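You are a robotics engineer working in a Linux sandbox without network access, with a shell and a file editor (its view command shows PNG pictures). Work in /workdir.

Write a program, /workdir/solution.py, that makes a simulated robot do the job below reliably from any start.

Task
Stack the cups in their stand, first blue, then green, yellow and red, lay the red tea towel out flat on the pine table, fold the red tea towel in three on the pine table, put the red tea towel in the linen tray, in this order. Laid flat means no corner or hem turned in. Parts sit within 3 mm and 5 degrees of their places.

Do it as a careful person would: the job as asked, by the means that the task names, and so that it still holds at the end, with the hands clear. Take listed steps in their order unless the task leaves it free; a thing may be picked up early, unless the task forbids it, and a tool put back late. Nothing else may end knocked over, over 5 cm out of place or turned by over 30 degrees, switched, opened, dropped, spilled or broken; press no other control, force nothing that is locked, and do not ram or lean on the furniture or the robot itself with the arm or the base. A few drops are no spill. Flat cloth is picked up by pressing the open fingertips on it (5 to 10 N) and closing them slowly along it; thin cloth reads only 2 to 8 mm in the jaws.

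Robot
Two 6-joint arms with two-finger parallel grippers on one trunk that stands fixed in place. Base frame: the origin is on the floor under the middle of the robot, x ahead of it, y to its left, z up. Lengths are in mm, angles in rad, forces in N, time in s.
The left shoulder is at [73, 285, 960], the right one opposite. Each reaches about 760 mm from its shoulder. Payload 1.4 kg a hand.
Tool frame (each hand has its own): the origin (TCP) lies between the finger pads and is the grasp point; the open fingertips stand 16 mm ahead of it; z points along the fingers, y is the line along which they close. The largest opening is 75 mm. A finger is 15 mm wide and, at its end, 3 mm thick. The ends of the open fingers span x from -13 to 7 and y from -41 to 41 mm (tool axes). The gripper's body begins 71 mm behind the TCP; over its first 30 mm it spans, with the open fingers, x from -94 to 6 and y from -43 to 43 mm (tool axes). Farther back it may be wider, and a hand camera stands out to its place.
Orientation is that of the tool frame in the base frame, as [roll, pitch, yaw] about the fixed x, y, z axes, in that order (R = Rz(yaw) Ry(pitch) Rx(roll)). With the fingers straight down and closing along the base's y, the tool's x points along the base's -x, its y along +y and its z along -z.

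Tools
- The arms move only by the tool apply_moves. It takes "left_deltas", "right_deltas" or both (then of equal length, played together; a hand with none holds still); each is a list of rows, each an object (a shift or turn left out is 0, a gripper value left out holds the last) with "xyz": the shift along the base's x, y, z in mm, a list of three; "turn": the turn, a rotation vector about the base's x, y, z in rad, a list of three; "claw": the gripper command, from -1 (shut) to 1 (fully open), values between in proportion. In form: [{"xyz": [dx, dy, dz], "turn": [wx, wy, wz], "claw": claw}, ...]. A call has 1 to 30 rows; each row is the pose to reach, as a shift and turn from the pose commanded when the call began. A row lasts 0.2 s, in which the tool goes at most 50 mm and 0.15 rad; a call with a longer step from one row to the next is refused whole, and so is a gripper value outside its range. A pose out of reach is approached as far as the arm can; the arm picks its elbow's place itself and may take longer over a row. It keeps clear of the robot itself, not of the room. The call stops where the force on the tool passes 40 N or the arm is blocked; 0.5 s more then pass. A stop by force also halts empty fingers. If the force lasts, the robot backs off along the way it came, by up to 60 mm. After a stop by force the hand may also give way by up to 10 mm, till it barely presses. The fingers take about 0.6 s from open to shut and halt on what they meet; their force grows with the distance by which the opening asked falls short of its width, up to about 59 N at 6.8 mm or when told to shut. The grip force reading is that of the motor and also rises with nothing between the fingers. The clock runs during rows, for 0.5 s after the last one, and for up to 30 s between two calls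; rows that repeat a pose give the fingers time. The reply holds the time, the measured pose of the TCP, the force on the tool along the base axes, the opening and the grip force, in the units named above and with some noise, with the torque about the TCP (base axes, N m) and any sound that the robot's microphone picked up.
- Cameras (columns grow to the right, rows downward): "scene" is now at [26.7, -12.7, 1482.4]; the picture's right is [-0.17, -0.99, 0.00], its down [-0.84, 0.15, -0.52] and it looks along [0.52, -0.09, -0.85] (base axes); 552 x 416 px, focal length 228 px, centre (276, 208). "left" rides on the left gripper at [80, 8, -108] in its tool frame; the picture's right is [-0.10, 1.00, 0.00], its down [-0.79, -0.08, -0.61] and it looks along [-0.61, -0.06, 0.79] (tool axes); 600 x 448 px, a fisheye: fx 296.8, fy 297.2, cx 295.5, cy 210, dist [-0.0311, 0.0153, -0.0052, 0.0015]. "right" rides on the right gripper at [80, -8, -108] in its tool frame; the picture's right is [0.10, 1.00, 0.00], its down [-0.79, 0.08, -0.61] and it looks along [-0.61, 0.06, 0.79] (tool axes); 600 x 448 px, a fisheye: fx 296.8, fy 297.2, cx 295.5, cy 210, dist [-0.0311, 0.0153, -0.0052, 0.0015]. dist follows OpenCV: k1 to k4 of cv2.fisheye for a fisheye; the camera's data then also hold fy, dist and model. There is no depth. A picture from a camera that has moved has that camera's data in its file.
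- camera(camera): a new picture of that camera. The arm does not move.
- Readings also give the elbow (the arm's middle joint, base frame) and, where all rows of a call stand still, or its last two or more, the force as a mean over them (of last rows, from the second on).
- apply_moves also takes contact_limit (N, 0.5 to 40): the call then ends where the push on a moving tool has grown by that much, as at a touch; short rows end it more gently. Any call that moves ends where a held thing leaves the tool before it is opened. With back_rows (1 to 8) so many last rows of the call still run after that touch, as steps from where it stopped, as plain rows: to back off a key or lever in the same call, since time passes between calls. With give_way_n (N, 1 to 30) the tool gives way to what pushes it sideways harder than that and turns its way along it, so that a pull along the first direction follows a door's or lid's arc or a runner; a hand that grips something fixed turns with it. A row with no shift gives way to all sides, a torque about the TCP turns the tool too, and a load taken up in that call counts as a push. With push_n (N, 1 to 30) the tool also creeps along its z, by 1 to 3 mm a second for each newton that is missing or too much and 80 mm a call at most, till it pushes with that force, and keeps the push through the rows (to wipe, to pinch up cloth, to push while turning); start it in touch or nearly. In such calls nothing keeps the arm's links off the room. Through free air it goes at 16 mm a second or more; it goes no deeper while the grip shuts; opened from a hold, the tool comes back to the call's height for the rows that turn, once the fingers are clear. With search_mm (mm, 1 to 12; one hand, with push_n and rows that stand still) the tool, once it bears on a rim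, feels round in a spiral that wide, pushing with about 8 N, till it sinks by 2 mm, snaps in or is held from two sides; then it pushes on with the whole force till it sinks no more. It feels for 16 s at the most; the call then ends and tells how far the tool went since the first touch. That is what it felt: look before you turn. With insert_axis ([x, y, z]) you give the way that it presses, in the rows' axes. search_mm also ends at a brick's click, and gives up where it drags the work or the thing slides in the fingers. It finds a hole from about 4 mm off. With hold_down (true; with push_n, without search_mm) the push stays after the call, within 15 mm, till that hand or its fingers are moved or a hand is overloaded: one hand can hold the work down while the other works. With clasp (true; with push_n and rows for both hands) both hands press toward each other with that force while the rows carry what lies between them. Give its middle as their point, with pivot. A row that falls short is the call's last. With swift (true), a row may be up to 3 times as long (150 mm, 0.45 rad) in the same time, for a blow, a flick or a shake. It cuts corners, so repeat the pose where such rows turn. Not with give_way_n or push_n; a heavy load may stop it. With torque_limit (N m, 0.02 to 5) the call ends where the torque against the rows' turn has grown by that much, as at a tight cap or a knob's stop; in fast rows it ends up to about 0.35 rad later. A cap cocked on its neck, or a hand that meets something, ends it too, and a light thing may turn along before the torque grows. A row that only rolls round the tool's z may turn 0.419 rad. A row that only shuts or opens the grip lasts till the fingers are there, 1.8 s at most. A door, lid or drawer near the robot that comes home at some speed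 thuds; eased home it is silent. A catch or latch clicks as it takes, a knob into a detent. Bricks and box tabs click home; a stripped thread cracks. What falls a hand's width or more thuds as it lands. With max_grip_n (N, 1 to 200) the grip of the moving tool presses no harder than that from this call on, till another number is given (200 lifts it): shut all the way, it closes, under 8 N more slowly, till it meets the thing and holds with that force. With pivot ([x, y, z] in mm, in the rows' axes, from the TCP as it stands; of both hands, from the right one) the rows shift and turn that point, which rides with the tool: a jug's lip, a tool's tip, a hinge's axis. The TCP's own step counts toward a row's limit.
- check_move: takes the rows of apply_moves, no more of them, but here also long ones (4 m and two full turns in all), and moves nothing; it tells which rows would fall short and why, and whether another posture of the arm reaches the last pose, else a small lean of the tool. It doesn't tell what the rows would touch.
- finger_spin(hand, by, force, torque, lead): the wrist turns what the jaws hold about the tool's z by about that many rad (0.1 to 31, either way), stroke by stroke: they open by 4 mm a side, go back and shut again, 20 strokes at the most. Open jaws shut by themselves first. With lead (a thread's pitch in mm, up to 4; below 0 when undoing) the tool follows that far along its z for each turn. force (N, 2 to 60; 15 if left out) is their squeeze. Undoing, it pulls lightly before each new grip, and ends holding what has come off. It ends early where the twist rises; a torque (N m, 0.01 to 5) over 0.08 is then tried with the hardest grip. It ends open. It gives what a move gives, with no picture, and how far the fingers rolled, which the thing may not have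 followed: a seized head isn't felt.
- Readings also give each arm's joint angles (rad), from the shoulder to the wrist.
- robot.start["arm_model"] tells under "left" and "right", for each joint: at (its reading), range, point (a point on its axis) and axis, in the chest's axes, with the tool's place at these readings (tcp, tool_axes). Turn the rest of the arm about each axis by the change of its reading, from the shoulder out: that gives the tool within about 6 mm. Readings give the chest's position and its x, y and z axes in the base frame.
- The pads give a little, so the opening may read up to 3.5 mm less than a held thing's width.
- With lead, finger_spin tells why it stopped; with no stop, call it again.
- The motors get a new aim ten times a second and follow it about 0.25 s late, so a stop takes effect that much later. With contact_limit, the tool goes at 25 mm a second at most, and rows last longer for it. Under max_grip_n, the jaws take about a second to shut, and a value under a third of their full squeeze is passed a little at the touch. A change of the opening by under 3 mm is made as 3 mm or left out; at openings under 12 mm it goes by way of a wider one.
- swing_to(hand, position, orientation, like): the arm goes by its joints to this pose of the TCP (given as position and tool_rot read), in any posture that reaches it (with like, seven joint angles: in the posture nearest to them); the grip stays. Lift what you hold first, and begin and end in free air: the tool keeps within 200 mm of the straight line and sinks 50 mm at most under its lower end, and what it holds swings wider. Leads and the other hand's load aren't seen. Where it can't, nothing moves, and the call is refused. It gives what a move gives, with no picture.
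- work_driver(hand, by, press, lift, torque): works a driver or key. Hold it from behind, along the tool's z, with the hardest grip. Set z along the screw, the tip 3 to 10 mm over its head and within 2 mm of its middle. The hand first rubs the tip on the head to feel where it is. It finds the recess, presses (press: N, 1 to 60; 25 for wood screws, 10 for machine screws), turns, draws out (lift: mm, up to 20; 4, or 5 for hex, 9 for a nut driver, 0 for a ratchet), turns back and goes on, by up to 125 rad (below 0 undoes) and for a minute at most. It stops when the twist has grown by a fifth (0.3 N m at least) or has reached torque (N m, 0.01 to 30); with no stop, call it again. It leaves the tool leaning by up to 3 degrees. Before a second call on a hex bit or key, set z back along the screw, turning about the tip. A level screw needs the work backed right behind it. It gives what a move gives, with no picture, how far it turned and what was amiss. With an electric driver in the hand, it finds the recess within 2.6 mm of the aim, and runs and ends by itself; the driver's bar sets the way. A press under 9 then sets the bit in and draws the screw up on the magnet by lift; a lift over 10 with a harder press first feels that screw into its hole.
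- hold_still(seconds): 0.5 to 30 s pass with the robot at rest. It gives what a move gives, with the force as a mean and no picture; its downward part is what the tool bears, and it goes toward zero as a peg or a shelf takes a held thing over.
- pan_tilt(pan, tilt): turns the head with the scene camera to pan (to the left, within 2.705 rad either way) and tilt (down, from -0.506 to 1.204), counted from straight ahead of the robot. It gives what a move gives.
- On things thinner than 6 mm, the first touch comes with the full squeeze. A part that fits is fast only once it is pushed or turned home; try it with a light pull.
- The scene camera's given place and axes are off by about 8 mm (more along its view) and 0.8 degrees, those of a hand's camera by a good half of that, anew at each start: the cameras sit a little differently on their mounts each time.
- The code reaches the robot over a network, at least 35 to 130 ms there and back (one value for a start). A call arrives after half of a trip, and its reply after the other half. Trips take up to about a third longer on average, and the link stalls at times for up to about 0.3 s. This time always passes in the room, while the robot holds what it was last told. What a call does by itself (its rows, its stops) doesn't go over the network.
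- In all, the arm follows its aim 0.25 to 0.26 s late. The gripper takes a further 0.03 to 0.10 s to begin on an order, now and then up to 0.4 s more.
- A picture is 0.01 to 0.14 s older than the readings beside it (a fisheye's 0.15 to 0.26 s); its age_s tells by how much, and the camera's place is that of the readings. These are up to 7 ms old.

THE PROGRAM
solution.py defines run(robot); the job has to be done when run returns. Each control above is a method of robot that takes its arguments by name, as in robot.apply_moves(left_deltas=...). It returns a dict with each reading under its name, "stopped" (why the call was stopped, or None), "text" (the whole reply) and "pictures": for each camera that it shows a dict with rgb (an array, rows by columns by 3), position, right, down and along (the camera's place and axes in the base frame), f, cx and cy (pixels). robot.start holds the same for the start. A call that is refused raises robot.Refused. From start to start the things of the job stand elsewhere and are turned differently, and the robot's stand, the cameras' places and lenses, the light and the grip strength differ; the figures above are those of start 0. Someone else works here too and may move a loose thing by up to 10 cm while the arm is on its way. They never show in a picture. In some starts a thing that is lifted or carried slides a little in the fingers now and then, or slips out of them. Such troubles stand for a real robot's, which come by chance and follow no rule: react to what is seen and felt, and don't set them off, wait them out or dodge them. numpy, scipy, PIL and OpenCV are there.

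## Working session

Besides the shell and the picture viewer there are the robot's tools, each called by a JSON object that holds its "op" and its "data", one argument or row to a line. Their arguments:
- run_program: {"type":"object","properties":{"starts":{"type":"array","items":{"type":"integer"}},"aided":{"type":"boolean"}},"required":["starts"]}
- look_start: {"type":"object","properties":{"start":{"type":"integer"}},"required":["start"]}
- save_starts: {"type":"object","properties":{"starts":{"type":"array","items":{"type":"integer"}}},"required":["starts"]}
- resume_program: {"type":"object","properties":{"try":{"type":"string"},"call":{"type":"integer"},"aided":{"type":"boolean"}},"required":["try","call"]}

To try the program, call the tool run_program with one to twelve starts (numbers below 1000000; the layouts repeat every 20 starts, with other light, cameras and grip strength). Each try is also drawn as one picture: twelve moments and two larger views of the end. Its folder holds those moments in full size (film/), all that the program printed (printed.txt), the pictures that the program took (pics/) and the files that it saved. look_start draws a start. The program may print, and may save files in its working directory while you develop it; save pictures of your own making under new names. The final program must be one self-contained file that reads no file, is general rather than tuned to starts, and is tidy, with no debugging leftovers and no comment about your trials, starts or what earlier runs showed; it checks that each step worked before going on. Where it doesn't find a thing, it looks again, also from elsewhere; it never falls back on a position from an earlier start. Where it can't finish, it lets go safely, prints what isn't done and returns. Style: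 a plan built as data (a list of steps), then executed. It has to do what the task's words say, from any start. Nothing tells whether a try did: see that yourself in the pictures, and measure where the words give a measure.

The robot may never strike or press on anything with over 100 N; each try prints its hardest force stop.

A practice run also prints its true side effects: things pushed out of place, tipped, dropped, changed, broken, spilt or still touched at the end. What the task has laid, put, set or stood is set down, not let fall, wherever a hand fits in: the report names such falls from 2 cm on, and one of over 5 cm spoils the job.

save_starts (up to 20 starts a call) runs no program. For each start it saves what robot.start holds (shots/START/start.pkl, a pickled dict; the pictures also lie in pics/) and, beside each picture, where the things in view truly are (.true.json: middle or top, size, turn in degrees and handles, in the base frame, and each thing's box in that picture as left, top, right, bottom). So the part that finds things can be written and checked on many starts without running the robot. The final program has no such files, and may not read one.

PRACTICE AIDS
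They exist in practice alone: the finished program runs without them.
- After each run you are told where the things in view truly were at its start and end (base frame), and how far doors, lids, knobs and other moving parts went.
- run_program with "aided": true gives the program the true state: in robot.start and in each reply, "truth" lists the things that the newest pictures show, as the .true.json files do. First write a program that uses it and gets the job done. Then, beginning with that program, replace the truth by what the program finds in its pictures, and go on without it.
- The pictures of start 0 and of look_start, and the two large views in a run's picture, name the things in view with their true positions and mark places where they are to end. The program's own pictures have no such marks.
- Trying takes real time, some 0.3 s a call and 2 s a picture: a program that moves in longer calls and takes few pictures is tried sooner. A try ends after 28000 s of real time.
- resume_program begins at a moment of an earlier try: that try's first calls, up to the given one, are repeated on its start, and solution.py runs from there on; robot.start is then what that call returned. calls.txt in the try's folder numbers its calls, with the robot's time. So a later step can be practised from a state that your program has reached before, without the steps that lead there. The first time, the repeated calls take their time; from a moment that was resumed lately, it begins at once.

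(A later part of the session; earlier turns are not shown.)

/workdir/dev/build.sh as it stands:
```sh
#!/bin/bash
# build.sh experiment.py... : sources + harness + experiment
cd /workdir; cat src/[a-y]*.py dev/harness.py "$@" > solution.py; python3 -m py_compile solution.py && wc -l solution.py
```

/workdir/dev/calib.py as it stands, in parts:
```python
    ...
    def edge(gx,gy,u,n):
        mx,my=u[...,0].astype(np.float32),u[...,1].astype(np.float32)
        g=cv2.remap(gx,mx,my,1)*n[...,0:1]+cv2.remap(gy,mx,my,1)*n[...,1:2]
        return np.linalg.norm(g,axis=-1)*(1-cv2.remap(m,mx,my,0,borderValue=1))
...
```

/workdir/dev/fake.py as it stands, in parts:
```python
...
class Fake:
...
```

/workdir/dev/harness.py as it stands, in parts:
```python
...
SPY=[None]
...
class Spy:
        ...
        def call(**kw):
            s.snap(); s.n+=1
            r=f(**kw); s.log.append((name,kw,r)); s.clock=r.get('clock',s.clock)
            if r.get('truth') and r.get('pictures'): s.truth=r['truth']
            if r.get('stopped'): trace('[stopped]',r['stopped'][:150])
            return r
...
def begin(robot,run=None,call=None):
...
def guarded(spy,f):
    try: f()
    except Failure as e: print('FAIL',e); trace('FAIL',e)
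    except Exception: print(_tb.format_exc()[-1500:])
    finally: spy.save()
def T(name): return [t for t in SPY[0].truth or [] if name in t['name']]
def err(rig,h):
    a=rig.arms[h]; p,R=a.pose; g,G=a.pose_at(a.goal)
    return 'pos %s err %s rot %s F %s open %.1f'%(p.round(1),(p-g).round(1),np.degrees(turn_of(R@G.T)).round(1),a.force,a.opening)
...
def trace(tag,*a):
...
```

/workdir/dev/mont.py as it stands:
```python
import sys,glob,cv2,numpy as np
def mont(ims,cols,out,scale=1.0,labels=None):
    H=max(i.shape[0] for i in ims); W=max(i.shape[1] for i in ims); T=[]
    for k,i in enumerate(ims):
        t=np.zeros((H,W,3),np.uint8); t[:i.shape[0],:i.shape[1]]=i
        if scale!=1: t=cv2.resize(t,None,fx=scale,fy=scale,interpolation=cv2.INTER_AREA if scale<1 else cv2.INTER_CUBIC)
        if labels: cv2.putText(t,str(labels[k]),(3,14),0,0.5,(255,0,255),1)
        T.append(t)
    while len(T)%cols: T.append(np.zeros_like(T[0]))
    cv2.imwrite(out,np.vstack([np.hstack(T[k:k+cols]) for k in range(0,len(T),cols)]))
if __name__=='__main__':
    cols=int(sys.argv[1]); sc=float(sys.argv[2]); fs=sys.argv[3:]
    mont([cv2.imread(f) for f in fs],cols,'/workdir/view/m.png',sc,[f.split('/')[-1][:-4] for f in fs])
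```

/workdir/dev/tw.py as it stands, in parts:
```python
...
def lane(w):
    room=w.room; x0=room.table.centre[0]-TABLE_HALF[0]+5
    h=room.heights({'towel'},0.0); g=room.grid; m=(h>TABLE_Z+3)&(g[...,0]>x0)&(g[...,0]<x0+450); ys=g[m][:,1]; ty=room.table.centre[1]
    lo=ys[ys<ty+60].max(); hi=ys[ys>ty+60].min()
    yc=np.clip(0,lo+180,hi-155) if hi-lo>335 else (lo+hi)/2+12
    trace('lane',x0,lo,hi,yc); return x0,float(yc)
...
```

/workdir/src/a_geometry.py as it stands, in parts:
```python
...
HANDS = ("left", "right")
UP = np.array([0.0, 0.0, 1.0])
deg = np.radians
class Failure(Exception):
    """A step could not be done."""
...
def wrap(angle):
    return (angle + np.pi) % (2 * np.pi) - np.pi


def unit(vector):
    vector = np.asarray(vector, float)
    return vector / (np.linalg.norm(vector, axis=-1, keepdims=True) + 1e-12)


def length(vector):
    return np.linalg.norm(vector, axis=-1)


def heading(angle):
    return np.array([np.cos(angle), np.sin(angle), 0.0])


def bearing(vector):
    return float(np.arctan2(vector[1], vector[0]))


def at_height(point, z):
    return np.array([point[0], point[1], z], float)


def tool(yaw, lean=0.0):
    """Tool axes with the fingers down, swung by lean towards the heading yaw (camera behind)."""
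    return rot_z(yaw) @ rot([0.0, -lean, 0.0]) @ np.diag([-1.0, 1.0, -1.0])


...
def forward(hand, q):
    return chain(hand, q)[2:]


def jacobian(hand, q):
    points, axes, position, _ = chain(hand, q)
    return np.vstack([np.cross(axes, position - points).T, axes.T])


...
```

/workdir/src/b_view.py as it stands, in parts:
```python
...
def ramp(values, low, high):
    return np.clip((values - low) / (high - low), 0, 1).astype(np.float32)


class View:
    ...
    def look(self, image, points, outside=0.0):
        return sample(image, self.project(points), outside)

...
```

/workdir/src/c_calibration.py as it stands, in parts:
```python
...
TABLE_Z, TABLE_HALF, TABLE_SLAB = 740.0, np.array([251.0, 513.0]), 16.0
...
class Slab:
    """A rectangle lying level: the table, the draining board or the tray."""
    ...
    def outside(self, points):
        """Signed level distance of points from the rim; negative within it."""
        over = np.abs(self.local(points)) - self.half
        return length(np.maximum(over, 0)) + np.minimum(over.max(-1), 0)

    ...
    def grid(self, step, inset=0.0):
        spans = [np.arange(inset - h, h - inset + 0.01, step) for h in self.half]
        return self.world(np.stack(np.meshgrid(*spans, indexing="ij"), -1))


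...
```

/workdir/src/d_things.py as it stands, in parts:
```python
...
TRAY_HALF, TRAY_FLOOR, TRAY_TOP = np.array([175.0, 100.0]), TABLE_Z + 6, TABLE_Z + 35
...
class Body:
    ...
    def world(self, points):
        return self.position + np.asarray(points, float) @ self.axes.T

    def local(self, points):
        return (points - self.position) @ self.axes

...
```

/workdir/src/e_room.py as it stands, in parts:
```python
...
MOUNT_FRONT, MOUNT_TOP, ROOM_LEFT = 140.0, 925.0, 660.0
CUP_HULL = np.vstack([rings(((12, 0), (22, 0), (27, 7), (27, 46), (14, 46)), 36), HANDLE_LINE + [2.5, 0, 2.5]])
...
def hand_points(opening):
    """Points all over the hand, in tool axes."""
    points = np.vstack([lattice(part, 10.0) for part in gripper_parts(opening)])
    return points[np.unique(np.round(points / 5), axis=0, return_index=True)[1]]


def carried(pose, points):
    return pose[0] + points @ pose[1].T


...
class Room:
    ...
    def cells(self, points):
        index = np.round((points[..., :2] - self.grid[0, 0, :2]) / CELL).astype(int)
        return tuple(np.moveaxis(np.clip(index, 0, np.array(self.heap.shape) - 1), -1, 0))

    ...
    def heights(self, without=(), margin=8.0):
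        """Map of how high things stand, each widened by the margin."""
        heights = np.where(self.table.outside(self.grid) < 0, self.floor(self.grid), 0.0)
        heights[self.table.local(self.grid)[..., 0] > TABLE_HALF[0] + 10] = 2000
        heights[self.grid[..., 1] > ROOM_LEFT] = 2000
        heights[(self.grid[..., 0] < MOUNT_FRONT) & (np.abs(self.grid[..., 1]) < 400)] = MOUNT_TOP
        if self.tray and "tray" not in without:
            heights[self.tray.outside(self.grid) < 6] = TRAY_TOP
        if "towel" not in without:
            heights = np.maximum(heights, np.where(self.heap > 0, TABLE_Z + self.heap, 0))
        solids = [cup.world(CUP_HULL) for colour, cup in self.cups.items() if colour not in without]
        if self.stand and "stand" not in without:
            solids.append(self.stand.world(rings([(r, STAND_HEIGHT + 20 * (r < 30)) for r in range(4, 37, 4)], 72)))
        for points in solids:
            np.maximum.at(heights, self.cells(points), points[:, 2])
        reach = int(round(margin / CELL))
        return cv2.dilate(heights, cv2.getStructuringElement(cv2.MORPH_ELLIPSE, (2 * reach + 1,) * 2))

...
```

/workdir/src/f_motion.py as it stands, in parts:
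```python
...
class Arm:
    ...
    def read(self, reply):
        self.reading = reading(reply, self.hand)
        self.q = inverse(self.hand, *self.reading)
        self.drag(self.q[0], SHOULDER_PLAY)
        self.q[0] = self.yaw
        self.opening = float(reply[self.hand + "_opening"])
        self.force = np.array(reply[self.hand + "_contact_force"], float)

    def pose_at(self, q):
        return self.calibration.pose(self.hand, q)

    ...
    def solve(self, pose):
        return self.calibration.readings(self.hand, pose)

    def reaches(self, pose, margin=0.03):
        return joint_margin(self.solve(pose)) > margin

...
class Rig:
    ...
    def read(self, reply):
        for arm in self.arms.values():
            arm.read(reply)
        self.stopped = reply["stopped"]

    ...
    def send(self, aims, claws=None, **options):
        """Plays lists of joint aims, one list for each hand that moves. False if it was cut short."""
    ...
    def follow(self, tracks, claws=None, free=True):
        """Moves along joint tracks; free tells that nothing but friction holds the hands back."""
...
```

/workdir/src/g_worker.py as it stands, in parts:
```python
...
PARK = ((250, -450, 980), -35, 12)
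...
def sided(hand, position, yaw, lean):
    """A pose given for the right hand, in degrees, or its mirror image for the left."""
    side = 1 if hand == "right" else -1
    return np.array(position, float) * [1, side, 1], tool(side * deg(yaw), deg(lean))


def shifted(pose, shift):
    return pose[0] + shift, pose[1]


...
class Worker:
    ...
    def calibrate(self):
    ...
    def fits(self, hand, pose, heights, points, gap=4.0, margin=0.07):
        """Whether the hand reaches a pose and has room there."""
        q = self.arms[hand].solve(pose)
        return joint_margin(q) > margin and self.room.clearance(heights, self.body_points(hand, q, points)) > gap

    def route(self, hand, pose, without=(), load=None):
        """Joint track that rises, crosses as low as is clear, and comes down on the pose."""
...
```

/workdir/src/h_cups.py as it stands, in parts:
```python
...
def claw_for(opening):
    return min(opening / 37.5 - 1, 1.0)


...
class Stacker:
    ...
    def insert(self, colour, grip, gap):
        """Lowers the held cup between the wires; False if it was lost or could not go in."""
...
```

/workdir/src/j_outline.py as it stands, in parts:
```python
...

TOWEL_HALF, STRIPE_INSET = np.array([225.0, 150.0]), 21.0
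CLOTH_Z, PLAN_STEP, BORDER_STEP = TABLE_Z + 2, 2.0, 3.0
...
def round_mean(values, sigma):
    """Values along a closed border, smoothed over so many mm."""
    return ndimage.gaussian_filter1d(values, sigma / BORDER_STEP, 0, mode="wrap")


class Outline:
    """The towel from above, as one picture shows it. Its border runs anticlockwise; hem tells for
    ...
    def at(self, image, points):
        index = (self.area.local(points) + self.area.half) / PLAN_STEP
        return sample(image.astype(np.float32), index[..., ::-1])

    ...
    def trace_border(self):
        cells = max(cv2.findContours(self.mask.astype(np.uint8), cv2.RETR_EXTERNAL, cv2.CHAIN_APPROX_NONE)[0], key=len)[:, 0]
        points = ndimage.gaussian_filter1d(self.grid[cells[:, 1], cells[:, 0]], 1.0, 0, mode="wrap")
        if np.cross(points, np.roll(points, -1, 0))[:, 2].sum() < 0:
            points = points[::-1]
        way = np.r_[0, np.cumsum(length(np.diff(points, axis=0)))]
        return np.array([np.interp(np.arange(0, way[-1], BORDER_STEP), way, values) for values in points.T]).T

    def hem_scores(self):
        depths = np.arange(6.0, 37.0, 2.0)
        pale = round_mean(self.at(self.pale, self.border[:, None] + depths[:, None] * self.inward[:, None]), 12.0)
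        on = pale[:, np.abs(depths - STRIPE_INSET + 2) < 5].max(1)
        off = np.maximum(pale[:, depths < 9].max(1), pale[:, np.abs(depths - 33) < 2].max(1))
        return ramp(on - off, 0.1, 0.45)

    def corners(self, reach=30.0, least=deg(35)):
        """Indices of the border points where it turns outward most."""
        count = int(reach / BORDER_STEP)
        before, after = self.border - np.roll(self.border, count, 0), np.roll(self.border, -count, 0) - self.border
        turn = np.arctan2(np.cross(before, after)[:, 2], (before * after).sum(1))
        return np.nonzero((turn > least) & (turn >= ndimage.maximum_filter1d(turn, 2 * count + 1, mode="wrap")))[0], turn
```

```bash
cd /workdir; python3 - <<'EOF'
s=open('src/j_outline.py').read()
s=s.replace('TOWEL_HALF, STRIPE_INSET = np.array([225.0, 150.0]), 21.0','TOWEL_HALF, STRIPE_INSET = np.array([225.0, 150.0]), 27.0')
a=s.index('    def hem_scores'); 
s=s[:a]+'''    def hem_scores(self):
        depths = np.arange(6.0, 49.0, 2.0)
        pale = round_mean(self.at(self.pale, self.border[:, None] + depths[:, None] * self.inward[:, None]), 12.0)
        off = np.abs(depths - STRIPE_INSET)
        return ramp(pale[:, off < 6].max(1) - pale[:, off > 14].max(1), 0.1, 0.45)

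    def extreme(self, way, near=None, reach=50.0):
        """The point of the border that lies farthest along a way, of those near a point; or None."""
        border = self.border if near is None else self.border[length(level(self.border - near)) < reach]
        if not len(border):
            return None
        depth = border @ way
        return border[depth > depth.max() - 1.5].mean(0)

    def rectangle(self):
        """The smallest rectangle round the towel, its x along the side that points ahead."""
        centre, sides, angle = cv2.minAreaRect(self.border[:, :2].astype(np.float32))
        quarters = int(round(angle / 90))
        return Slab(np.array(centre), deg(angle - 90 * quarters), np.roll(sides, quarters) / 2 + PLAN_STEP / 2, CLOTH_Z)

    def shortfall(self, half):
        """How far the border stays within a rectangle of the given size, where it does so most."""
        fitted = self.rectangle()
        rim = Slab(fitted.centre, fitted.yaw, half, CLOTH_Z)
        return float(cdist(rim.world(rim.rim(6.0, 0.0)[0]), self.border).min(1).max())
'''
open('src/j_outline.py','w').write(s)
EOF
cat > src/i_pinching.py <<'EOF'


# ---------------------------------------------------------------- handling cloth

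OTHER = {"left": "right", "right": "left"}
SIDE = {"left": 1, "right": -1}
FINGER_END = np.array([2.0, 0.0, 16.0])
TOUCH_Z = TABLE_Z + 6
JOINT_STIFFNESS = 1000 * np.array([80.0, 80.0, 80.0, 10.0, 10.0, 10.0])
HELD_OPENING = 0.8
POSTURES = sorted(product(deg(np.arange(-96, 97, 6)), deg(np.arange(-24, 118, 3))),
                  key=lambda posture: 0.8 * posture[0] ** 2 + posture[1] ** 2)


class Slip(Failure):
    """The cloth was not caught, or did not stay in the fingers."""


def level(vector):
    return np.asarray(vector, float) * [1, 1, 0]


def abreast(middle, span, yaw=0.0, toe=0.0):
    """Spots for both hands, side by side."""
    across = heading(yaw + np.pi / 2)
    return {hand: (np.asarray(middle, float) + SIDE[hand] * span / 2 * across, yaw - SIDE[hand] * toe) for hand in HANDS}


class Pincher:
    """Takes hold of cloth and moves it. A spot is a place for the fingertips and a heading
    for the hand, whose fingers close across that heading."""

    def __init__(self, worker):
        self.worker, self.rig, self.arms = worker, worker.rig, worker.arms
        self.spots, self.holders = {}, set()
        self.heights = None

    def mind_room(self):
        self.heights = self.worker.room.heights({"towel"}, 8.0)
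        self.heights[self.heights <= TABLE_Z] = TABLE_Z - 8

    def posture(self, hand, spots, margin=0.07):
        """The pose that puts the fingertips on the hand's spot, as upright and as true to its
        heading as the reach, the room and the other hand allow; None if there is none."""
        point, yaw = spots[hand]
        other = level(spots[OTHER[hand]][0] - point) if OTHER[hand] in spots else np.array([0, -2000.0 * SIDE[hand], 0])
        points = hand_points(50.0)
        for toe, lean in POSTURES:
            axes = tool(yaw + toe, lean)
            pose = point - axes @ FINGER_END + 5 * abs(np.sin(lean)) * UP, axes
            if (self.arms[hand].reaches(pose, margin)
                    and ((carried(pose, points) - point) @ unit(other)).max() < length(other) / 2 - 14
                    and self.worker.fits(hand, pose, self.heights, points, 2.0, margin)):
                return pose
        return None

    def fingertips(self, hand):
        return carried(self.arms[hand].pose, FINGER_END)

    def joints(self, hand):
        """Joint angles for the hand's spot, or for one a little above it."""
        point, yaw = self.spots[hand]
        for rise in (0, 10, 20, 45):
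            pose = self.posture(hand, {**self.spots, hand: (point + rise * UP, yaw)})
            if pose:
                return self.arms[hand].solve(pose)
        raise Slip("the %s hand cannot reach %s" % (hand, np.round(point)))

    def glide(self, *stages, step=22.0, opening=None, free=True):
        """Takes the fingertips along straight lines through the stages, each a spot for every hand."""
        tracks, before = {hand: [self.arms[hand].goal] for hand in stages[0]}, dict(self.spots)
        try:
            for stage in stages:
                parts = int(max(length(spot[0] - self.spots[hand][0]) for hand, spot in stage.items()) / 45) + 1
                first = dict(self.spots)
                for share in np.linspace(0, 1, parts + 1)[1:]:
                    self.spots.update({hand: tuple(a + share * (b - a) for a, b in zip(first[hand], spot))
                                       for hand, spot in stage.items()})
                    goals = {hand: self.joints(hand) for hand in stage}
                    rows = max(max(length(forward(hand, q)[0] - forward(hand, tracks[hand][-1])[0]) / step,
                                   np.abs(q - tracks[hand][-1]).max() / (0.006 * step)) for hand, q in goals.items())
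                    for hand, q in goals.items():
                        tracks[hand] += list(np.linspace(tracks[hand][-1], q, max(round(rows), 1) + 1)[1:])
        except Slip:
            self.spots = before
            raise
        claws = None if opening is None else {hand: [claw_for(opening)] for hand in tracks}
        done = self.rig.follow({hand: track[1:] for hand, track in tracks.items()}, claws, free)
        if not done:
            self.spots.update({hand: (self.fingertips(hand), self.spots[hand][1]) for hand in tracks})
        return done

    def carry(self, *stages, **options):
        """A glide during which the cloth has to stay in the fingers."""
        for _ in range(3):
            done = self.glide(*stages, **options)
            if self.holding(self.holders) != self.holders:
                break
            if done:
                return
            hand = min(stages[0])
            nearest = np.argmin([length(stage[hand][0] - self.spots[hand][0]) for stage in stages])
            stages = stages[nearest:]
        raise Slip("the towel slipped")

    def moved(self, hands, shift):
        return {hand: (self.spots[hand][0] + shift, self.spots[hand][1]) for hand in hands}

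    def hover(self, spots):
        """Brings the open hands to where their fingers point at the spots from a little way off."""
        self.spots.update({hand: (at_height(point, TOUCH_Z + 10), yaw) for hand, (point, yaw) in spots.items()})
        poses = {hand: self.arms[hand].pose_at(self.joints(hand)) for hand in spots}
        poses = {hand: shifted(pose, 10 * UP - 85 * pose[1][:, 2]) for hand, pose in poses.items()}
        self.spots.update({hand: (carried(pose, FINGER_END), spots[hand][1]) for hand, pose in poses.items()})
        self.rig.follow({hand: self.worker.route(hand, pose) for hand, pose in poses.items()}, {hand: [1.0] for hand in spots})

    def pressing(self, hand, force):
        """Joint aims that press the fingertips down on their spot without letting them slide."""
        arm = self.arms[hand]
        arm.goal = self.joints(hand)
        aim, give = arm.aims([arm.goal])[0][0], jacobian(hand, arm.goal)[:3].T @ (-force * UP) / JOINT_STIFFNESS
        return [aim + share * give for share in (0, 0.35, 0.7, 1)]

    def press(self, hands, force):
        return self.rig.send({hand: self.pressing(hand, force) for hand in hands})

    def work_fingers(self, hands, *openings):
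        return self.rig.call([{hand: (self.arms[hand].aim, claw_for(opening)) for hand in hands} for opening in openings], {})

    def pinch(self, spots, opening, force, feeds=None):
        """Presses the fingertips on the cloth, shuts them and lifts them a little. While it shuts,
        a hand moves by its feed, so that one finger leaves the cloth under it where it is."""
        def over(height):
            return {hand: (at_height(point, TOUCH_Z + height), yaw) for hand, (point, yaw) in spots.items()}

        self.glide(over(55), opening=opening)
        if self.glide(over(8), step=13.0, free=False):
            self.spots.update(over(0))
            self.press(spots, force)
        trace("pressed", *[err(self.rig, hand) for hand in spots])
        if feeds:
            self.spots.update({hand: (self.spots[hand][0] + feeds[hand], self.spots[hand][1]) for hand in spots})
            aims = {hand: self.pressing(hand, force)[-1:] * 2 for hand in spots}
            shut = self.rig.send(aims, {hand: [-1.0] for hand in spots})
        if not (feeds and shut):
            self.work_fingers(spots, 0.0)
        trace("pinched", *[err(self.rig, hand) for hand in spots])
        for _ in range(2):
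            if self.glide({hand: (at_height(self.spots[hand][0], TOUCH_Z + 30), spots[hand][1]) for hand in spots}, step=12.0):
                break
        self.holders |= self.holding(spots)
        for hand in spots: trace("PINCH", hand, opening, force, bool(feeds), "roll %.0f lean %.0f" % (np.degrees(self.arms[hand].q[5]), np.degrees(np.arccos(-self.arms[hand].pose[1][2, 2]))), self.arms[hand].opening)

    def holding(self, hands):
        return {hand for hand in hands if self.arms[hand].opening > HELD_OPENING}

    def let_go(self, hands, opening=40.0, force=0.0, back=(0, 0, 0)):
        """Opens the hands, pressing the cloth smooth if a force is given, and takes them up."""
        self.holders -= set(hands)
        if force:
            self.press(hands, force)
        self.work_fingers(hands, opening / 2, opening)
        self.glide(self.moved(hands, np.add(back, 25 * UP)), self.moved(hands, np.add(back, 90 * UP)), step=18.0)

    def park(self, hands=HANDS):
        self.spots = {hand: spot for hand, spot in self.spots.items() if hand not in hands}
        self.rig.follow({hand: self.worker.route(hand, sided(hand, *PARK)) for hand in hands}, {hand: [1.0] for hand in hands})

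    def stretch(self, most):
        """Parts the hands till the cloth between them pulls; returns how far apart they then are."""
        while True:
            across = self.spots["left"][0] - self.spots["right"][0]
            apart = length(self.fingertips("left") - self.fingertips("right"))
            trace("stretch", length(across), apart, self.arms["left"].opening, self.arms["right"].opening)
            if length(across) - apart > 14 or length(across) > most:
                return apart
            self.carry({hand: (self.spots[hand][0] + 13 * SIDE[hand] * unit(across), self.spots[hand][1]) for hand in HANDS},
                       step=14.0, free=False)
EOF
cat > src/k_towel.py <<'EOF'


# ---------------------------------------------------------------- spreading, folding and putting away the towel

TOWEL_LENGTH, TOWEL_WIDTH = 2 * TOWEL_HALF
HANG_Z, NEAREST_X, CROWN_YAW = TOUCH_Z + 490, 232.0, deg(20)
V = dict(opening=46.0, force=10.0, along=24.0, inset=10.0, together=True, feed=True, smooth=4.0)


@dataclass
class Corner:
    """A corner of the towel's outline, the way out of it, and where and how to pinch beside it."""
    tip: np.ndarray
    outward: np.ndarray
    inset: np.ndarray
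    yaw: float
    feed: np.ndarray = None

    def spot(self, deeper=0.0):
        return self.tip + self.inset - deeper * self.outward, self.yaw


class Launderer:
    """Works on the towel in the lane between the tray and the stand, its length pointing ahead."""

    def __init__(self, worker):
        self.worker, self.rig, self.hands = worker, worker.rig, Pincher(worker)
        self.near = self.middle = self.right = None

    @property
    def room(self):
        return self.worker.room

    def find_lane(self):
        """The table's near edge, and the middle and the right border of the lane."""
        room = self.room
        self.hands.mind_room()
        self.near = room.table.centre[0] - TABLE_HALF[0] + 4
        heights, middles = room.heights({"towel"}, 0.0), np.arange(-150.0, 200.0, 4.0)
        things = (heights > TABLE_Z + 3) & (room.table.outside(room.grid) < -5) & (room.grid[..., 0] > MOUNT_FRONT)
        ys, wanted = room.grid[things][:, 1], np.where(heights[things] > TRAY_TOP, 55.0, 22.0)
        crowding = (wanted + TOWEL_HALF[1] - np.abs(ys - middles[:, None])).max(1)
        self.middle = middles[(np.maximum(crowding, 0) + 0.1 * np.abs(middles)).argmin()]
        trace("lane", self.near, self.middle, crowding.min())

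    def place(self, ahead, left, height):
        """A point given from the middle of the lane's near end."""
        return np.array([self.near + ahead, self.middle + left, TOUCH_Z + height])

    def outline(self, camera, area):
        cups = [cup.world(CUP_HULL) for colour, cup in self.room.cups.items() if colour == "red"]
        outline = Outline(self.rig.look(camera), area, cups)
        return None if outline.mask is None else outline

    def survey(self):
        table = self.room.table
        outline = self.outline("scene", Slab(table.centre, table.yaw, table.half + 30, CLOTH_Z))
        if outline is None:
            raise Failure("the towel is not to be seen")
        self.room.heap[:] = 0
        self.room.heap[self.room.cells(outline.points)] = 70 if outline.size < 0.35 else 35
        trace("SURVEY", outline.size, 2 * outline.rectangle().half, outline.shortfall(TOWEL_HALF), truth_text())
        return outline

    def sharpen(self, hand, corner):
        """Measures a corner anew with the camera of the hand that hovers over it."""
        outline = self.outline(hand, Slab(corner.tip[:2], 0.0, np.array([76.0, 76.0]), CLOTH_Z))
        tip = outline and outline.extreme(corner.outward, corner.tip)
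        if tip is None:
            raise Slip("the towel is not where it was")
        trace("sharpen", hand, corner.tip, tip - corner.tip)
        corner.tip = tip

    def take(self, corners, opening=None):
        """Pinches the towel beside the corners, one for each hand; a miss is tried again farther in."""
        opening = opening or V["opening"]
        for attempt in range(4):
            missing = [hand for hand in corners if hand not in self.hands.holders]
            if not missing:
                return
            self.hands.hover({hand: corners[hand].spot() for hand in missing})
            for group in [missing] if V["together"] else [[hand] for hand in missing]:
                for hand in group:
                    self.sharpen(hand, corners[hand])
                width = opening + 8 * attempt
                feeds = {hand: corners[hand].feed * width / 2 for hand in group} if V["feed"] and corners[group[0]].feed is not None else None
                self.hands.pinch({hand: corners[hand].spot(4.0 * attempt) for hand in group}, width, V["force"] + attempt, feeds)
            missed = [hand for hand in missing if hand not in self.hands.holders]
            if missed:
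                self.hands.let_go(missed)
        if set(corners) - self.hands.holders:
            raise Slip("the fingers do not catch the towel")

    def end_corners(self, outline, facing):
        """The corners of the side that faces a heading, for both hands; None if it is no short hem."""
        tips = sorted((outline.extreme(heading(facing + turn)) for turn in deg([45, -45])), key=lambda tip: -tip[1])
        across = unit(tips[0] - tips[1])
        yaw = wrap(bearing(across) - np.pi / 2)
        body = -heading(yaw) * np.sign(np.cos(yaw - facing))
        trace("end", np.degrees(facing), *tips, length(tips[0] - tips[1]))
        if not 170 < length(tips[0] - tips[1]) < 345:
            return None
        return {hand: Corner(tip, unit(SIDE[hand] * across - body), V["inset"] * body - V["along"] * SIDE[hand] * across, yaw,
                             -SIDE[hand] * across) for hand, tip in zip(HANDS, tips)}

    def span(self):
        return length(self.hands.spots["left"][0] - self.hands.spots["right"][0])

    def put_down(self):
        """Lays whatever the hands still hold in the lane, and takes them away."""
        hands = self.hands
        holders = hands.holding(hands.holders)
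        idle = [hand for hand in hands.spots if hand not in holders]
        if idle:
            hands.let_go(idle)
            hands.park(idle)
        if holders:
            stages = [abreast(self.place(*point), 200.0 * (len(holders) - 1)) for point in ((330, 0, 300), (110, 0, 45))]
            height = max(hands.spots[hand][0][2] for hand in holders) - TOUCH_Z
            for stage in stages[bool(height < 150):]:
                hands.glide({hand: stage[hand] for hand in holders})
            hands.let_go(holders)
        hands.park()

    def trail(self, holder, hang, last):
        """Drags the hanging towel over the table so that its lowest corner is left lying free."""
        side = SIDE[holder]
        start, end = self.place(75, -side * 105, hang), self.place(380, 25 + side * 95, last)
        self.hands.carry({holder: (self.place(170, 0, hang + 40), 0.0)}, {holder: (start + 30 * UP, 0.0)}, step=26.0)
        self.hands.carry({holder: (start, 0.0)}, {holder: (end, 0.0)}, step=20.0)
        return unit(level(start - end))

    def take_tail(self, hand, way):
        outline = self.survey()
        tip = outline.extreme(way)
        outward = unit(tip - outline.points[length(outline.points - tip) < 70].mean(0))
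        self.take({hand: Corner(tip, outward, -20 * outward, bearing(-outward))})

    def lay_crown(self, outline):
        """Finds two opposite corners, each as the lowest when the towel hangs, and lays the towel
        down from them. It then lies doubled along its diagonal with a short hem free on the right."""
        hands, holder = self.hands, "left"
        depth = ndimage.distance_transform_edt(outline.mask)
        spot = outline.grid[np.unravel_index(depth.argmax(), depth.shape)], deg(-30)
        for opening in (50.0, 65.0, 75.0):
            hands.hover({holder: spot})
            hands.pinch({holder: spot}, opening, 2.0)
            if hands.holders:
                break
            hands.let_go([holder])
        else:
            raise Slip("the fingers do not catch the towel")
        way = self.trail(holder, 370, 70)
        hands.let_go([holder])
        hands.park([holder])
        holder = "right"
        self.take_tail(holder, way)
        for _ in range(3):
            self.take_tail(OTHER[holder], self.trail(holder, 480, 190))
            hands.carry(abreast(self.place(220, 60, 300), 330, 0.0, deg(20)))
            span = hands.stretch(520)
            trace("DIAGONAL", span, truth_text())
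            if span > 390:
                break
            side = SIDE[holder]
            hands.carry({holder: (self.place(160, side * 150, 340), 0.0), OTHER[holder]: (self.place(160, -side * 50, 500), 0.0)})
            hands.let_go([holder], back=(0, side * 60, -30))
            hands.park([holder])
            holder = OTHER[holder]
        else:
            raise Slip("no two opposite corners were found")
        end = self.place(205, -125, 14) + span / 2 * heading(CROWN_YAW + np.pi / 2)
        stages = [abreast(end + ahead * heading(CROWN_YAW) + height * UP, span, CROWN_YAW, deg(20))
                  for ahead, height in ((275, 275), (260, 235), (0, 0))]
        stages[-1]["left"][0][2] = TRAY_TOP + 25
        hands.carry(*stages, step=20.0)
        hands.let_go(HANDS)

    def hang(self, x):
        """Lifts the towel clear of the table by the held hem, and draws that taut; returns its span."""
        span = self.span()
        middle = (self.hands.spots["left"][0] + self.hands.spots["right"][0]) / 2
        self.hands.carry(abreast([(middle[0] + self.near + 250) / 2, self.middle, TOUCH_Z + 250], span - 20),
                         abreast([x, self.middle, HANG_Z], span - 10), step=26.0)
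        return self.hands.stretch(320) + 4

    def lay_toward(self):
        """Lays the hanging towel down from its far end, drawing it toward the robot."""
        span = self.hang(610.0)
        path = ((690, 480), (685, 430), (NEAREST_X + 50, 35), (NEAREST_X, 4))
        self.hands.carry(*[abreast([x, self.middle, TOUCH_Z + height], span) for x, height in path], step=18.0)
        self.release(span)

    def lay_away(self):
        """Lays the hanging towel down from its near end, drawing it up over the table's edge."""
        span = self.hang(self.near + 90)
        far = min(self.near + TOWEL_LENGTH + 16 - V["inset"], self.farthest(span))
        path = ((self.near - 25, 470), (self.near - 15, 400), (self.near + 200, 200), (far - 70, 35), (far, 4))
        self.hands.carry(*[abreast([x, self.middle, TOUCH_Z + height], span) for x, height in path], step=18.0)
        self.release(span)

    def farthest(self, span):
        """How far ahead both hands can bring their fingertips down near the table."""
        for x in np.arange(770.0, 600.0, -5.0):
            spots = abreast([x, self.middle, TOUCH_Z + 10], span)
            if all(self.hands.posture(hand, spots) for hand in HANDS):
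                return x
        return 600.0

    def release(self, span):
        """Lets go of a hem, smoothing out the pleats that the fingers made."""
        hands = self.hands
        hands.spots.update({hand: (at_height(point, TOUCH_Z), yaw) for hand, (point, yaw) in hands.spots.items()})
        hands.let_go(HANDS, V["opening"] + 14, V["smooth"])

    def lies_flat(self, outline):
        return outline.size > 0.92 and outline.shortfall(TOWEL_HALF) < 20

    def spread(self):
        """Lays the towel by one end and then by the other, for the free end straightens as it hangs."""
        self.find_lane()
        facing, lays = None, 0
        for _ in range(V.get("rounds", 9)):
            outline = self.survey()
            if self.lies_flat(outline):
                return outline
            corners = facing is not None and lays < 4 and outline.size > (0.45 if lays else 0.25) and self.end_corners(outline, facing)
            try:
                if not corners:
                    facing, lays = CROWN_YAW - deg(56), 0
                    self.lay_crown(outline)
                else:
                    self.take(corners)
                    away = lays % 2
                    facing, lays = np.pi * away, lays + 1
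                    self.lay_away() if away else self.lay_toward()
                self.hands.park()
            except Slip as slip:
                trace("SLIP", slip)
                self.put_down()
                facing = None
        raise Failure("the towel does not lie flat")
EOF
cat >> dev/harness.py <<'EOF'
START=int((_os.getcwd().split('start')[-1]).split('_')[0]) if 'start' in _os.getcwd() else int(_os.environ.get('V',0))
FAKE='fake' in _sys.argv[0]
def truth_text():
    t=T('towel') if SPY[0] else None
    if not t: return ''
    t=t[0]; c=np.array(t['own_corners'],float)
    return 'TRUE %.2f top %d %s sides %s'%(t['lies_open'],t['top_z'],str(c.round().astype(int).tolist()).replace(' ',''),length(c-np.roll(c,-1,0)).round().astype(int))
EOF
grep -n "truth_text\|^def trace\|^def err" dev/load.py
```

```text
(no output)
```

```bash
cd /workdir; python3 - <<'EOF'
s=open('src/e_room.py').read()
s=s.replace('''            heights[self.tray.outside(self.grid) < 6] = TRAY_TOP
''','''            outside = self.tray.outside(self.grid)
            heights[outside < 6] = np.where(outside > -14, TRAY_TOP, TRAY_FLOOR)[outside < 6]
''')
open('src/e_room.py','w').write(s)
EOF
cat >> src/k_towel.py <<'EOF'

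    def turn_over(self, towel, crease, flap, span):
        """Takes the held hem over the crease in a low arc; flap is negative for a fold toward the robot."""
        reach = flap - np.sign(flap) * (V["inset"] + FOLD_LOOP)
        arc = [abreast(towel.world([crease - reach * np.cos(angle), 0], TOUCH_Z + 6 + 0.8 * abs(reach) * np.sin(angle)), span, towel.yaw)
               for angle in deg([60, 90, 120, 150, 180])]
        self.hands.carry(*arc, step=16.0)
        self.release(span)
        self.hands.park()

    def lift_end(self, outline, facing):
        """Lifts an end of the spread towel a little and draws its hem taut; returns the hem's span."""
        corners = self.end_corners(outline, facing)
        if not corners:
            raise Slip("the towel is out of shape")
        self.take(corners)
        self.hands.carry(self.hands.moved(HANDS, 30 * UP - 12 * heading(facing)), step=14.0)
        return self.hands.stretch(320) + 2

    def fold_near_third(self, outline):
        """Draws the towel back till its far end is within easy reach, and folds the near third over."""
        towel = outline.rectangle()
        span = self.lift_end(outline, towel.yaw + np.pi)
        far = min(towel.centre[0] + TOWEL_HALF[0], max(630.0, self.near + 345))
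        back = towel.world([max(far - 383, NEAREST_X) - towel.centre[0], 0], TOUCH_Z + 130)
        self.hands.carry(abreast(back, span, towel.yaw), step=14.0)
        along, aside = towel.local(self.survey().border).T
        far = np.median(along[(np.abs(aside) < 70) & (along > 0)]) + PLAN_STEP
        self.turn_over(towel, far - TOWEL_LENGTH + INNER_FLAP, INNER_FLAP, span)

    def fold_far_third(self, outline):
        towel = outline.rectangle()
        span = self.lift_end(outline, towel.yaw)
        flap = towel.half[0]
        self.turn_over(towel, 0.0, -flap, span)

    def put_away(self, outline):
        """Takes the folded towel by its left end and lays it lengthwise into the tray."""
        hands, packet, tray = self.hands, outline.rectangle(), self.room.tray
        spot = packet.world([0, packet.half[1] - PACKET_INSET]), packet.yaw - np.pi / 2
        hands.hover({"left": spot})
        self.rig.look("left")
        hands.pinch({"left": spot}, V.get("packet", 64.0), 12.0)
        if not hands.holders:
            raise Slip("the fingers do not catch the towel")
        hang = 2 * packet.half[1] - PACKET_INSET
        hands.carry({"left": (packet.world([0, 20], TOUCH_Z + 200), spot[1])}, {"left": (packet.world([0, -40], TOUCH_Z + hang + 70), spot[1])}, step=18.0)
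        self.rig.look("scene")
        end = PACKET_INSET - packet.half[1]
        path = ((end + hang + 25, hang + 70), (end + hang + 20, hang + 25), (end + 40, 50), (end, 16))
        hands.carry(*[{"left": (tray.world([x, 0], TOUCH_Z + height), tray.yaw)} for x, height in path], step=16.0)
        hands.spots["left"] = at_height(hands.spots["left"][0], TOUCH_Z + 8), tray.yaw
        hands.let_go(["left"], 75.0, V["smooth"])
        hands.park()
EOF
sed -i 's/^V = dict/INNER_FLAP, FOLD_LOOP, PACKET_INSET = 145.0, 6.0, 22.0\nV = dict/' src/k_towel.py
cat > dev/e12.py <<'EOF'
def run(robot):
    spy,w=begin(robot,'013_start12',27) if FAKE else begin(robot)
    def f():
        if not FAKE: w.calibrate()
        k=START//20%4
        V.update([dict(),dict(together=False),dict(opening=38.0,along=20.0,feed=False,together=False),dict(along=14.0,feed=False)][k]); V['rounds']=6
        trace('V',V)
        L=Launderer(w); o=L.spread(); print('flat')
        L.fold_near_third(o); L.fold_far_third(L.survey()); L.put_away(L.survey()); L.survey()
    guarded(spy,f)
EOF
cat > dev/fake2.py <<'EOF'
# fake2.py dx dy : towel chain on perfect arms with made-up outlines
import sys; sys.path.insert(0,'/workdir/dev')
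from fake import *
import cv2,time
dx,dy=float(sys.argv[1]),float(sys.argv[2])
def poly(pts,area):
    o=S.Outline.__new__(S.Outline); o.area=area; o.grid=area.grid(2.0); m=np.zeros(o.grid.shape[:2],np.uint8)
    idx=(area.local(np.c_[pts,np.zeros(len(pts))])+area.half)/2; cv2.fillPoly(m,[np.round(idx[:,::-1]).astype(np.int32)],1)
    o.mask=m>0; o.size=m.sum()*4/135000; o.points=o.grid[o.mask]; o.border=o.trace_border(); return o
R=lambda a,b,c,d:[(a,c),(b,c),(b,d),(a,d)]
def seq(L):
    n=L.near
    return [R(150,290,-60,100),[(80,-100),(200,-30),(300,150),(200,120)],[(80,100),(200,120),(300,-30),(200,-40)],[(205,-125),(383,116),(312,312),(40,325)],R(260-n,660-n,-150,150),R(15,465,-150,150),R(20,630-n,-150,150),R(325-n,630-n,-150,150),R(325-n,478-n,-150,150),R(100,400,200,350)]
cur=[None,0]
def outline(L,camera,area):
    if camera=='scene': cur[0]=np.array(seq(L)[cur[1]],float)+[L.near,L.middle]; cur[1]+=1
    return poly(cur[0],area)
S.Launderer.outline=outline
old=S.Launderer.__init__
def init(L,w):
    old(L,w); r=w.room; r.cups={}; d=np.array([dx,dy]); r.table.centre+=d; r.tray.centre+=d; r.board.centre+=d; r.stand.position[:2]+=d
    if len(sys.argv)>3: r.stand.position[1]=float(sys.argv[3])
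S.Launderer.__init__=init
t=time.time(); S.run(Fake('013_start12',27,lambda s:[[0,0,0]]*4)); print('cpu',time.time()-t)
print(''.join(l[:110].rstrip()+'\n' for l in open('trace.txt') if any(k in l for k in ('lane','SLIP','FAIL','PINCH','SURVEY'))))
EOF
dev/build.sh dev/e12.py; python3 dev/fake2.py 0 0
```

```text
2183 solution.py
flat
cpu 10.161270141601562
27 0s lane 212.38 -2.0 -92.0
27 0s SURVEY 0.17 [142. 162.] 171.32 TRUE 0.22 top 815 [[489,31,746],[443,-110,742],[501,-166,755],[566,-4,741
33 12s PINCH left 50.0 2.0 False roll -13 lean 1 2.0
38 30s SURVEY 0.13 [ 75.3 323.9] 216.57 TRUE 0.22 top 815 [[489,31,746],[443,-110,742],[501,-166,755],[566,-4,
44 41s PINCH right 46.0 10.0 False roll -5 lean 1 2.0
46 53s SURVEY 0.13 [106.  240.6] 196.59 TRUE 0.22 top 815 [[489,31,746],[443,-110,742],[501,-166,755],[566,-4,
52 63s PINCH left 46.0 10.0 False roll -23 lean 1 2.0
66 91s SURVEY 0.65 [254.3 480.3] 125.32 TRUE 0.22 top 815 [[489,31,746],[443,-110,742],[501,-166,755],[566,-4,
72 102s PINCH left 46.0 10.0 True roll 7 lean 15 2.0
72 102s PINCH right 46.0 10.0 True roll 60 lean 1 2.0
84 134s SURVEY 0.9 [402. 302.] 25.31 TRUE 0.22 top 815 [[489,31,746],[443,-110,742],[501,-166,755],[566,-4,741
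90 146s PINCH left 46.0 10.0 True roll -23 lean 33 2.0
90 146s PINCH right 46.0 10.0 True roll 11 lean 32 2.0
102 179s SURVEY 1.01 [454. 302.] 2.22 TRUE 0.22 top 815 [[489,31,746],[443,-110,742],[501,-166,755],[566,-4,74
108 189s PINCH left 46.0 10.0 True roll -45 lean 6 2.0
108 189s PINCH right 46.0 10.0 True roll 38 lean 6 2.0
115 197s SURVEY 0.89 [400. 302.] 26.26 TRUE 0.22 top 815 [[489,31,746],[443,-110,742],[501,-166,755],[566,-4,7
120 212s SURVEY 0.69 [308. 302.] 74.13 TRUE 0.22 top 815 [[489,31,746],[443,-110,742],[501,-166,755],[566,-4,7
126 223s PINCH left 46.0 10.0 True roll -19 lean 24 2.0
126 223s PINCH right 46.0 10.0 True roll 18 lean 27 2.0
138 250s SURVEY 0.35 [156. 302.] 150.07 TRUE 0.22 top 815 [[489,31,746],[443,-110,742],[501,-166,755],[566,-4,
145 263s PINCH left 64.0 12.0 False roll 52 lean 1 2.0
153 287s SURVEY 0.34 [302. 152.] 107.55 TRUE 0.00 top 0 [[0,0,0],[0,0,0],[0,0,0],[0,0,0]] sides [0 0 0 0]
```

```bash
cd /workdir; for a in "100 100 -147" "50 150 -100" "0 100 -207" "50 -50 -292"; do python3 dev/fake2.py $a | grep -v SURVEY | cut -c1-100 | grep -v "lean [0-9] "; done
```

```text
Traceback (most recent call last):
  File "/workdir/solution.py", line 2146, in guarded
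    try: f()
         ~^^
  File "/workdir/solution.py", line 2181, in f
    L=Launderer(w); o=L.spread(); print('flat')
                      ~~~~~~~~^^
  File "/workdir/solution.py", line 2034, in spread
    self.lay_crown(outline)
    ~~~~~~~~~~~~~~^^^^^^^^^
  File "/workdir/solution.py", line 1960, in lay_crown
    self.take_tail(holder, way)
    ~~~~~~~~~~~~~~^^^^^^^^^^^^^
  File "/workdir/solution.py", line 1937, in take_tail
    outline = self.survey()
  File "/workdir/solution.py", line 1860, in survey
    outline = self.outline("scene", Slab(table.centre, table.yaw, table.half + 30, CLOTH_Z))
  File "/workdir/dev/fake2.py", line 16, in outline
    if camera=='scene': cur[0]=np.array(seq(L)[cur[1]],float)+[L.near,L.middle]; cur[1]+=1
                                        ~~~~~~^^^^^^^^
IndexError: list index out of range

cpu 11.220029592514038
27 0s lane 312.38 98.0 -15.0
61 77s SLIP the right hand cannot reach [ 776.   67. 1035.]
101 168s SLIP the right hand cannot reach [ 776.   67. 1035.]
140 258s SLIP the right hand cannot reach [ 776.   67. 1035.]

flat
cpu 13.65178632736206
27 0s lane 262.38 142.0 -16.0
72 107s PINCH left 46.0 10.0 True roll 17 lean 15 2.0
72 107s PINCH right 46.0 10.0 True roll 59 lean 27 2.0
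90 150s PINCH left 46.0 10.0 True roll -11 lean 24 2.0
90 150s PINCH right 46.0 10.0 True roll 10 lean 49 2.0
126 229s PINCH left 46.0 10.0 True roll -11 lean 18 2.0
126 229s PINCH right 46.0 10.0 True roll 17 lean 43 2.0

flat
cpu 9.767277240753174
27 0s lane 212.38 38.0 -44.0
72 101s PINCH left 46.0 10.0 True roll 11 lean 12 2.0
90 144s PINCH left 46.0 10.0 True roll -20 lean 30 2.0
90 144s PINCH right 46.0 10.0 True roll 9 lean 36 2.0
126 222s PINCH left 46.0 10.0 True roll -9 lean 21 2.0
126 222s PINCH right 46.0 10.0 True roll 22 lean 30 2.0

flat
cpu 13.241308450698853
27 0s lane 262.38 -26.0 -12.0
33 13s PINCH left 50.0 2.0 False roll -18 lean 10 2.0
73 104s PINCH left 46.0 10.0 True roll 7 lean 27 2.0
91 146s PINCH left 46.0 10.0 True roll -19 lean 32 2.0
91 146s PINCH right 46.0 10.0 True roll 16 lean 33 2.0
127 221s PINCH left 46.0 10.0 True roll -27 lean 27 2.0
127 221s PINCH right 46.0 10.0 True roll 16 lean 24 2.0
```

```bash
cd /workdir; sed -i 's/end = self.place(205, -125, 14)/end = self.place(min(205, 425 - self.near), -125, 14)/' src/k_towel.py; dev/build.sh dev/e12.py; for a in "100 100 -147" "100 50 -238"; do python3 dev/fake2.py $a | grep -v SURVEY | cut -c1-100 | grep -v "lean [0-9] "; done
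```

```text
2183 solution.py
flat
cpu 12.125591278076172
27 0s lane 312.38 98.0 -15.0
72 104s PINCH left 46.0 10.0 True roll 19 lean 30 2.0
72 104s PINCH right 46.0 10.0 True roll 52 lean 30 2.0
90 146s PINCH left 46.0 10.0 True roll -15 lean 27 2.0
90 146s PINCH right 46.0 10.0 True roll 7 lean 42 2.0
126 224s PINCH left 46.0 10.0 True roll -15 lean 18 2.0
126 224s PINCH right 46.0 10.0 True roll 20 lean 36 2.0

flat
cpu 10.600700855255127
27 0s lane 312.38 6.0 -35.0
33 12s PINCH left 50.0 2.0 False roll -7 lean 15 2.0
73 103s PINCH left 46.0 10.0 True roll 5 lean 33 2.0
73 103s PINCH right 46.0 10.0 True roll 61 lean 15 2.0
91 145s PINCH left 46.0 10.0 True roll -17 lean 29 2.0
91 145s PINCH right 46.0 10.0 True roll 7 lean 33 2.0
127 219s PINCH left 46.0 10.0 True roll -24 lean 24 2.0
127 219s PINCH right 46.0 10.0 True roll 19 lean 27 2.0
```

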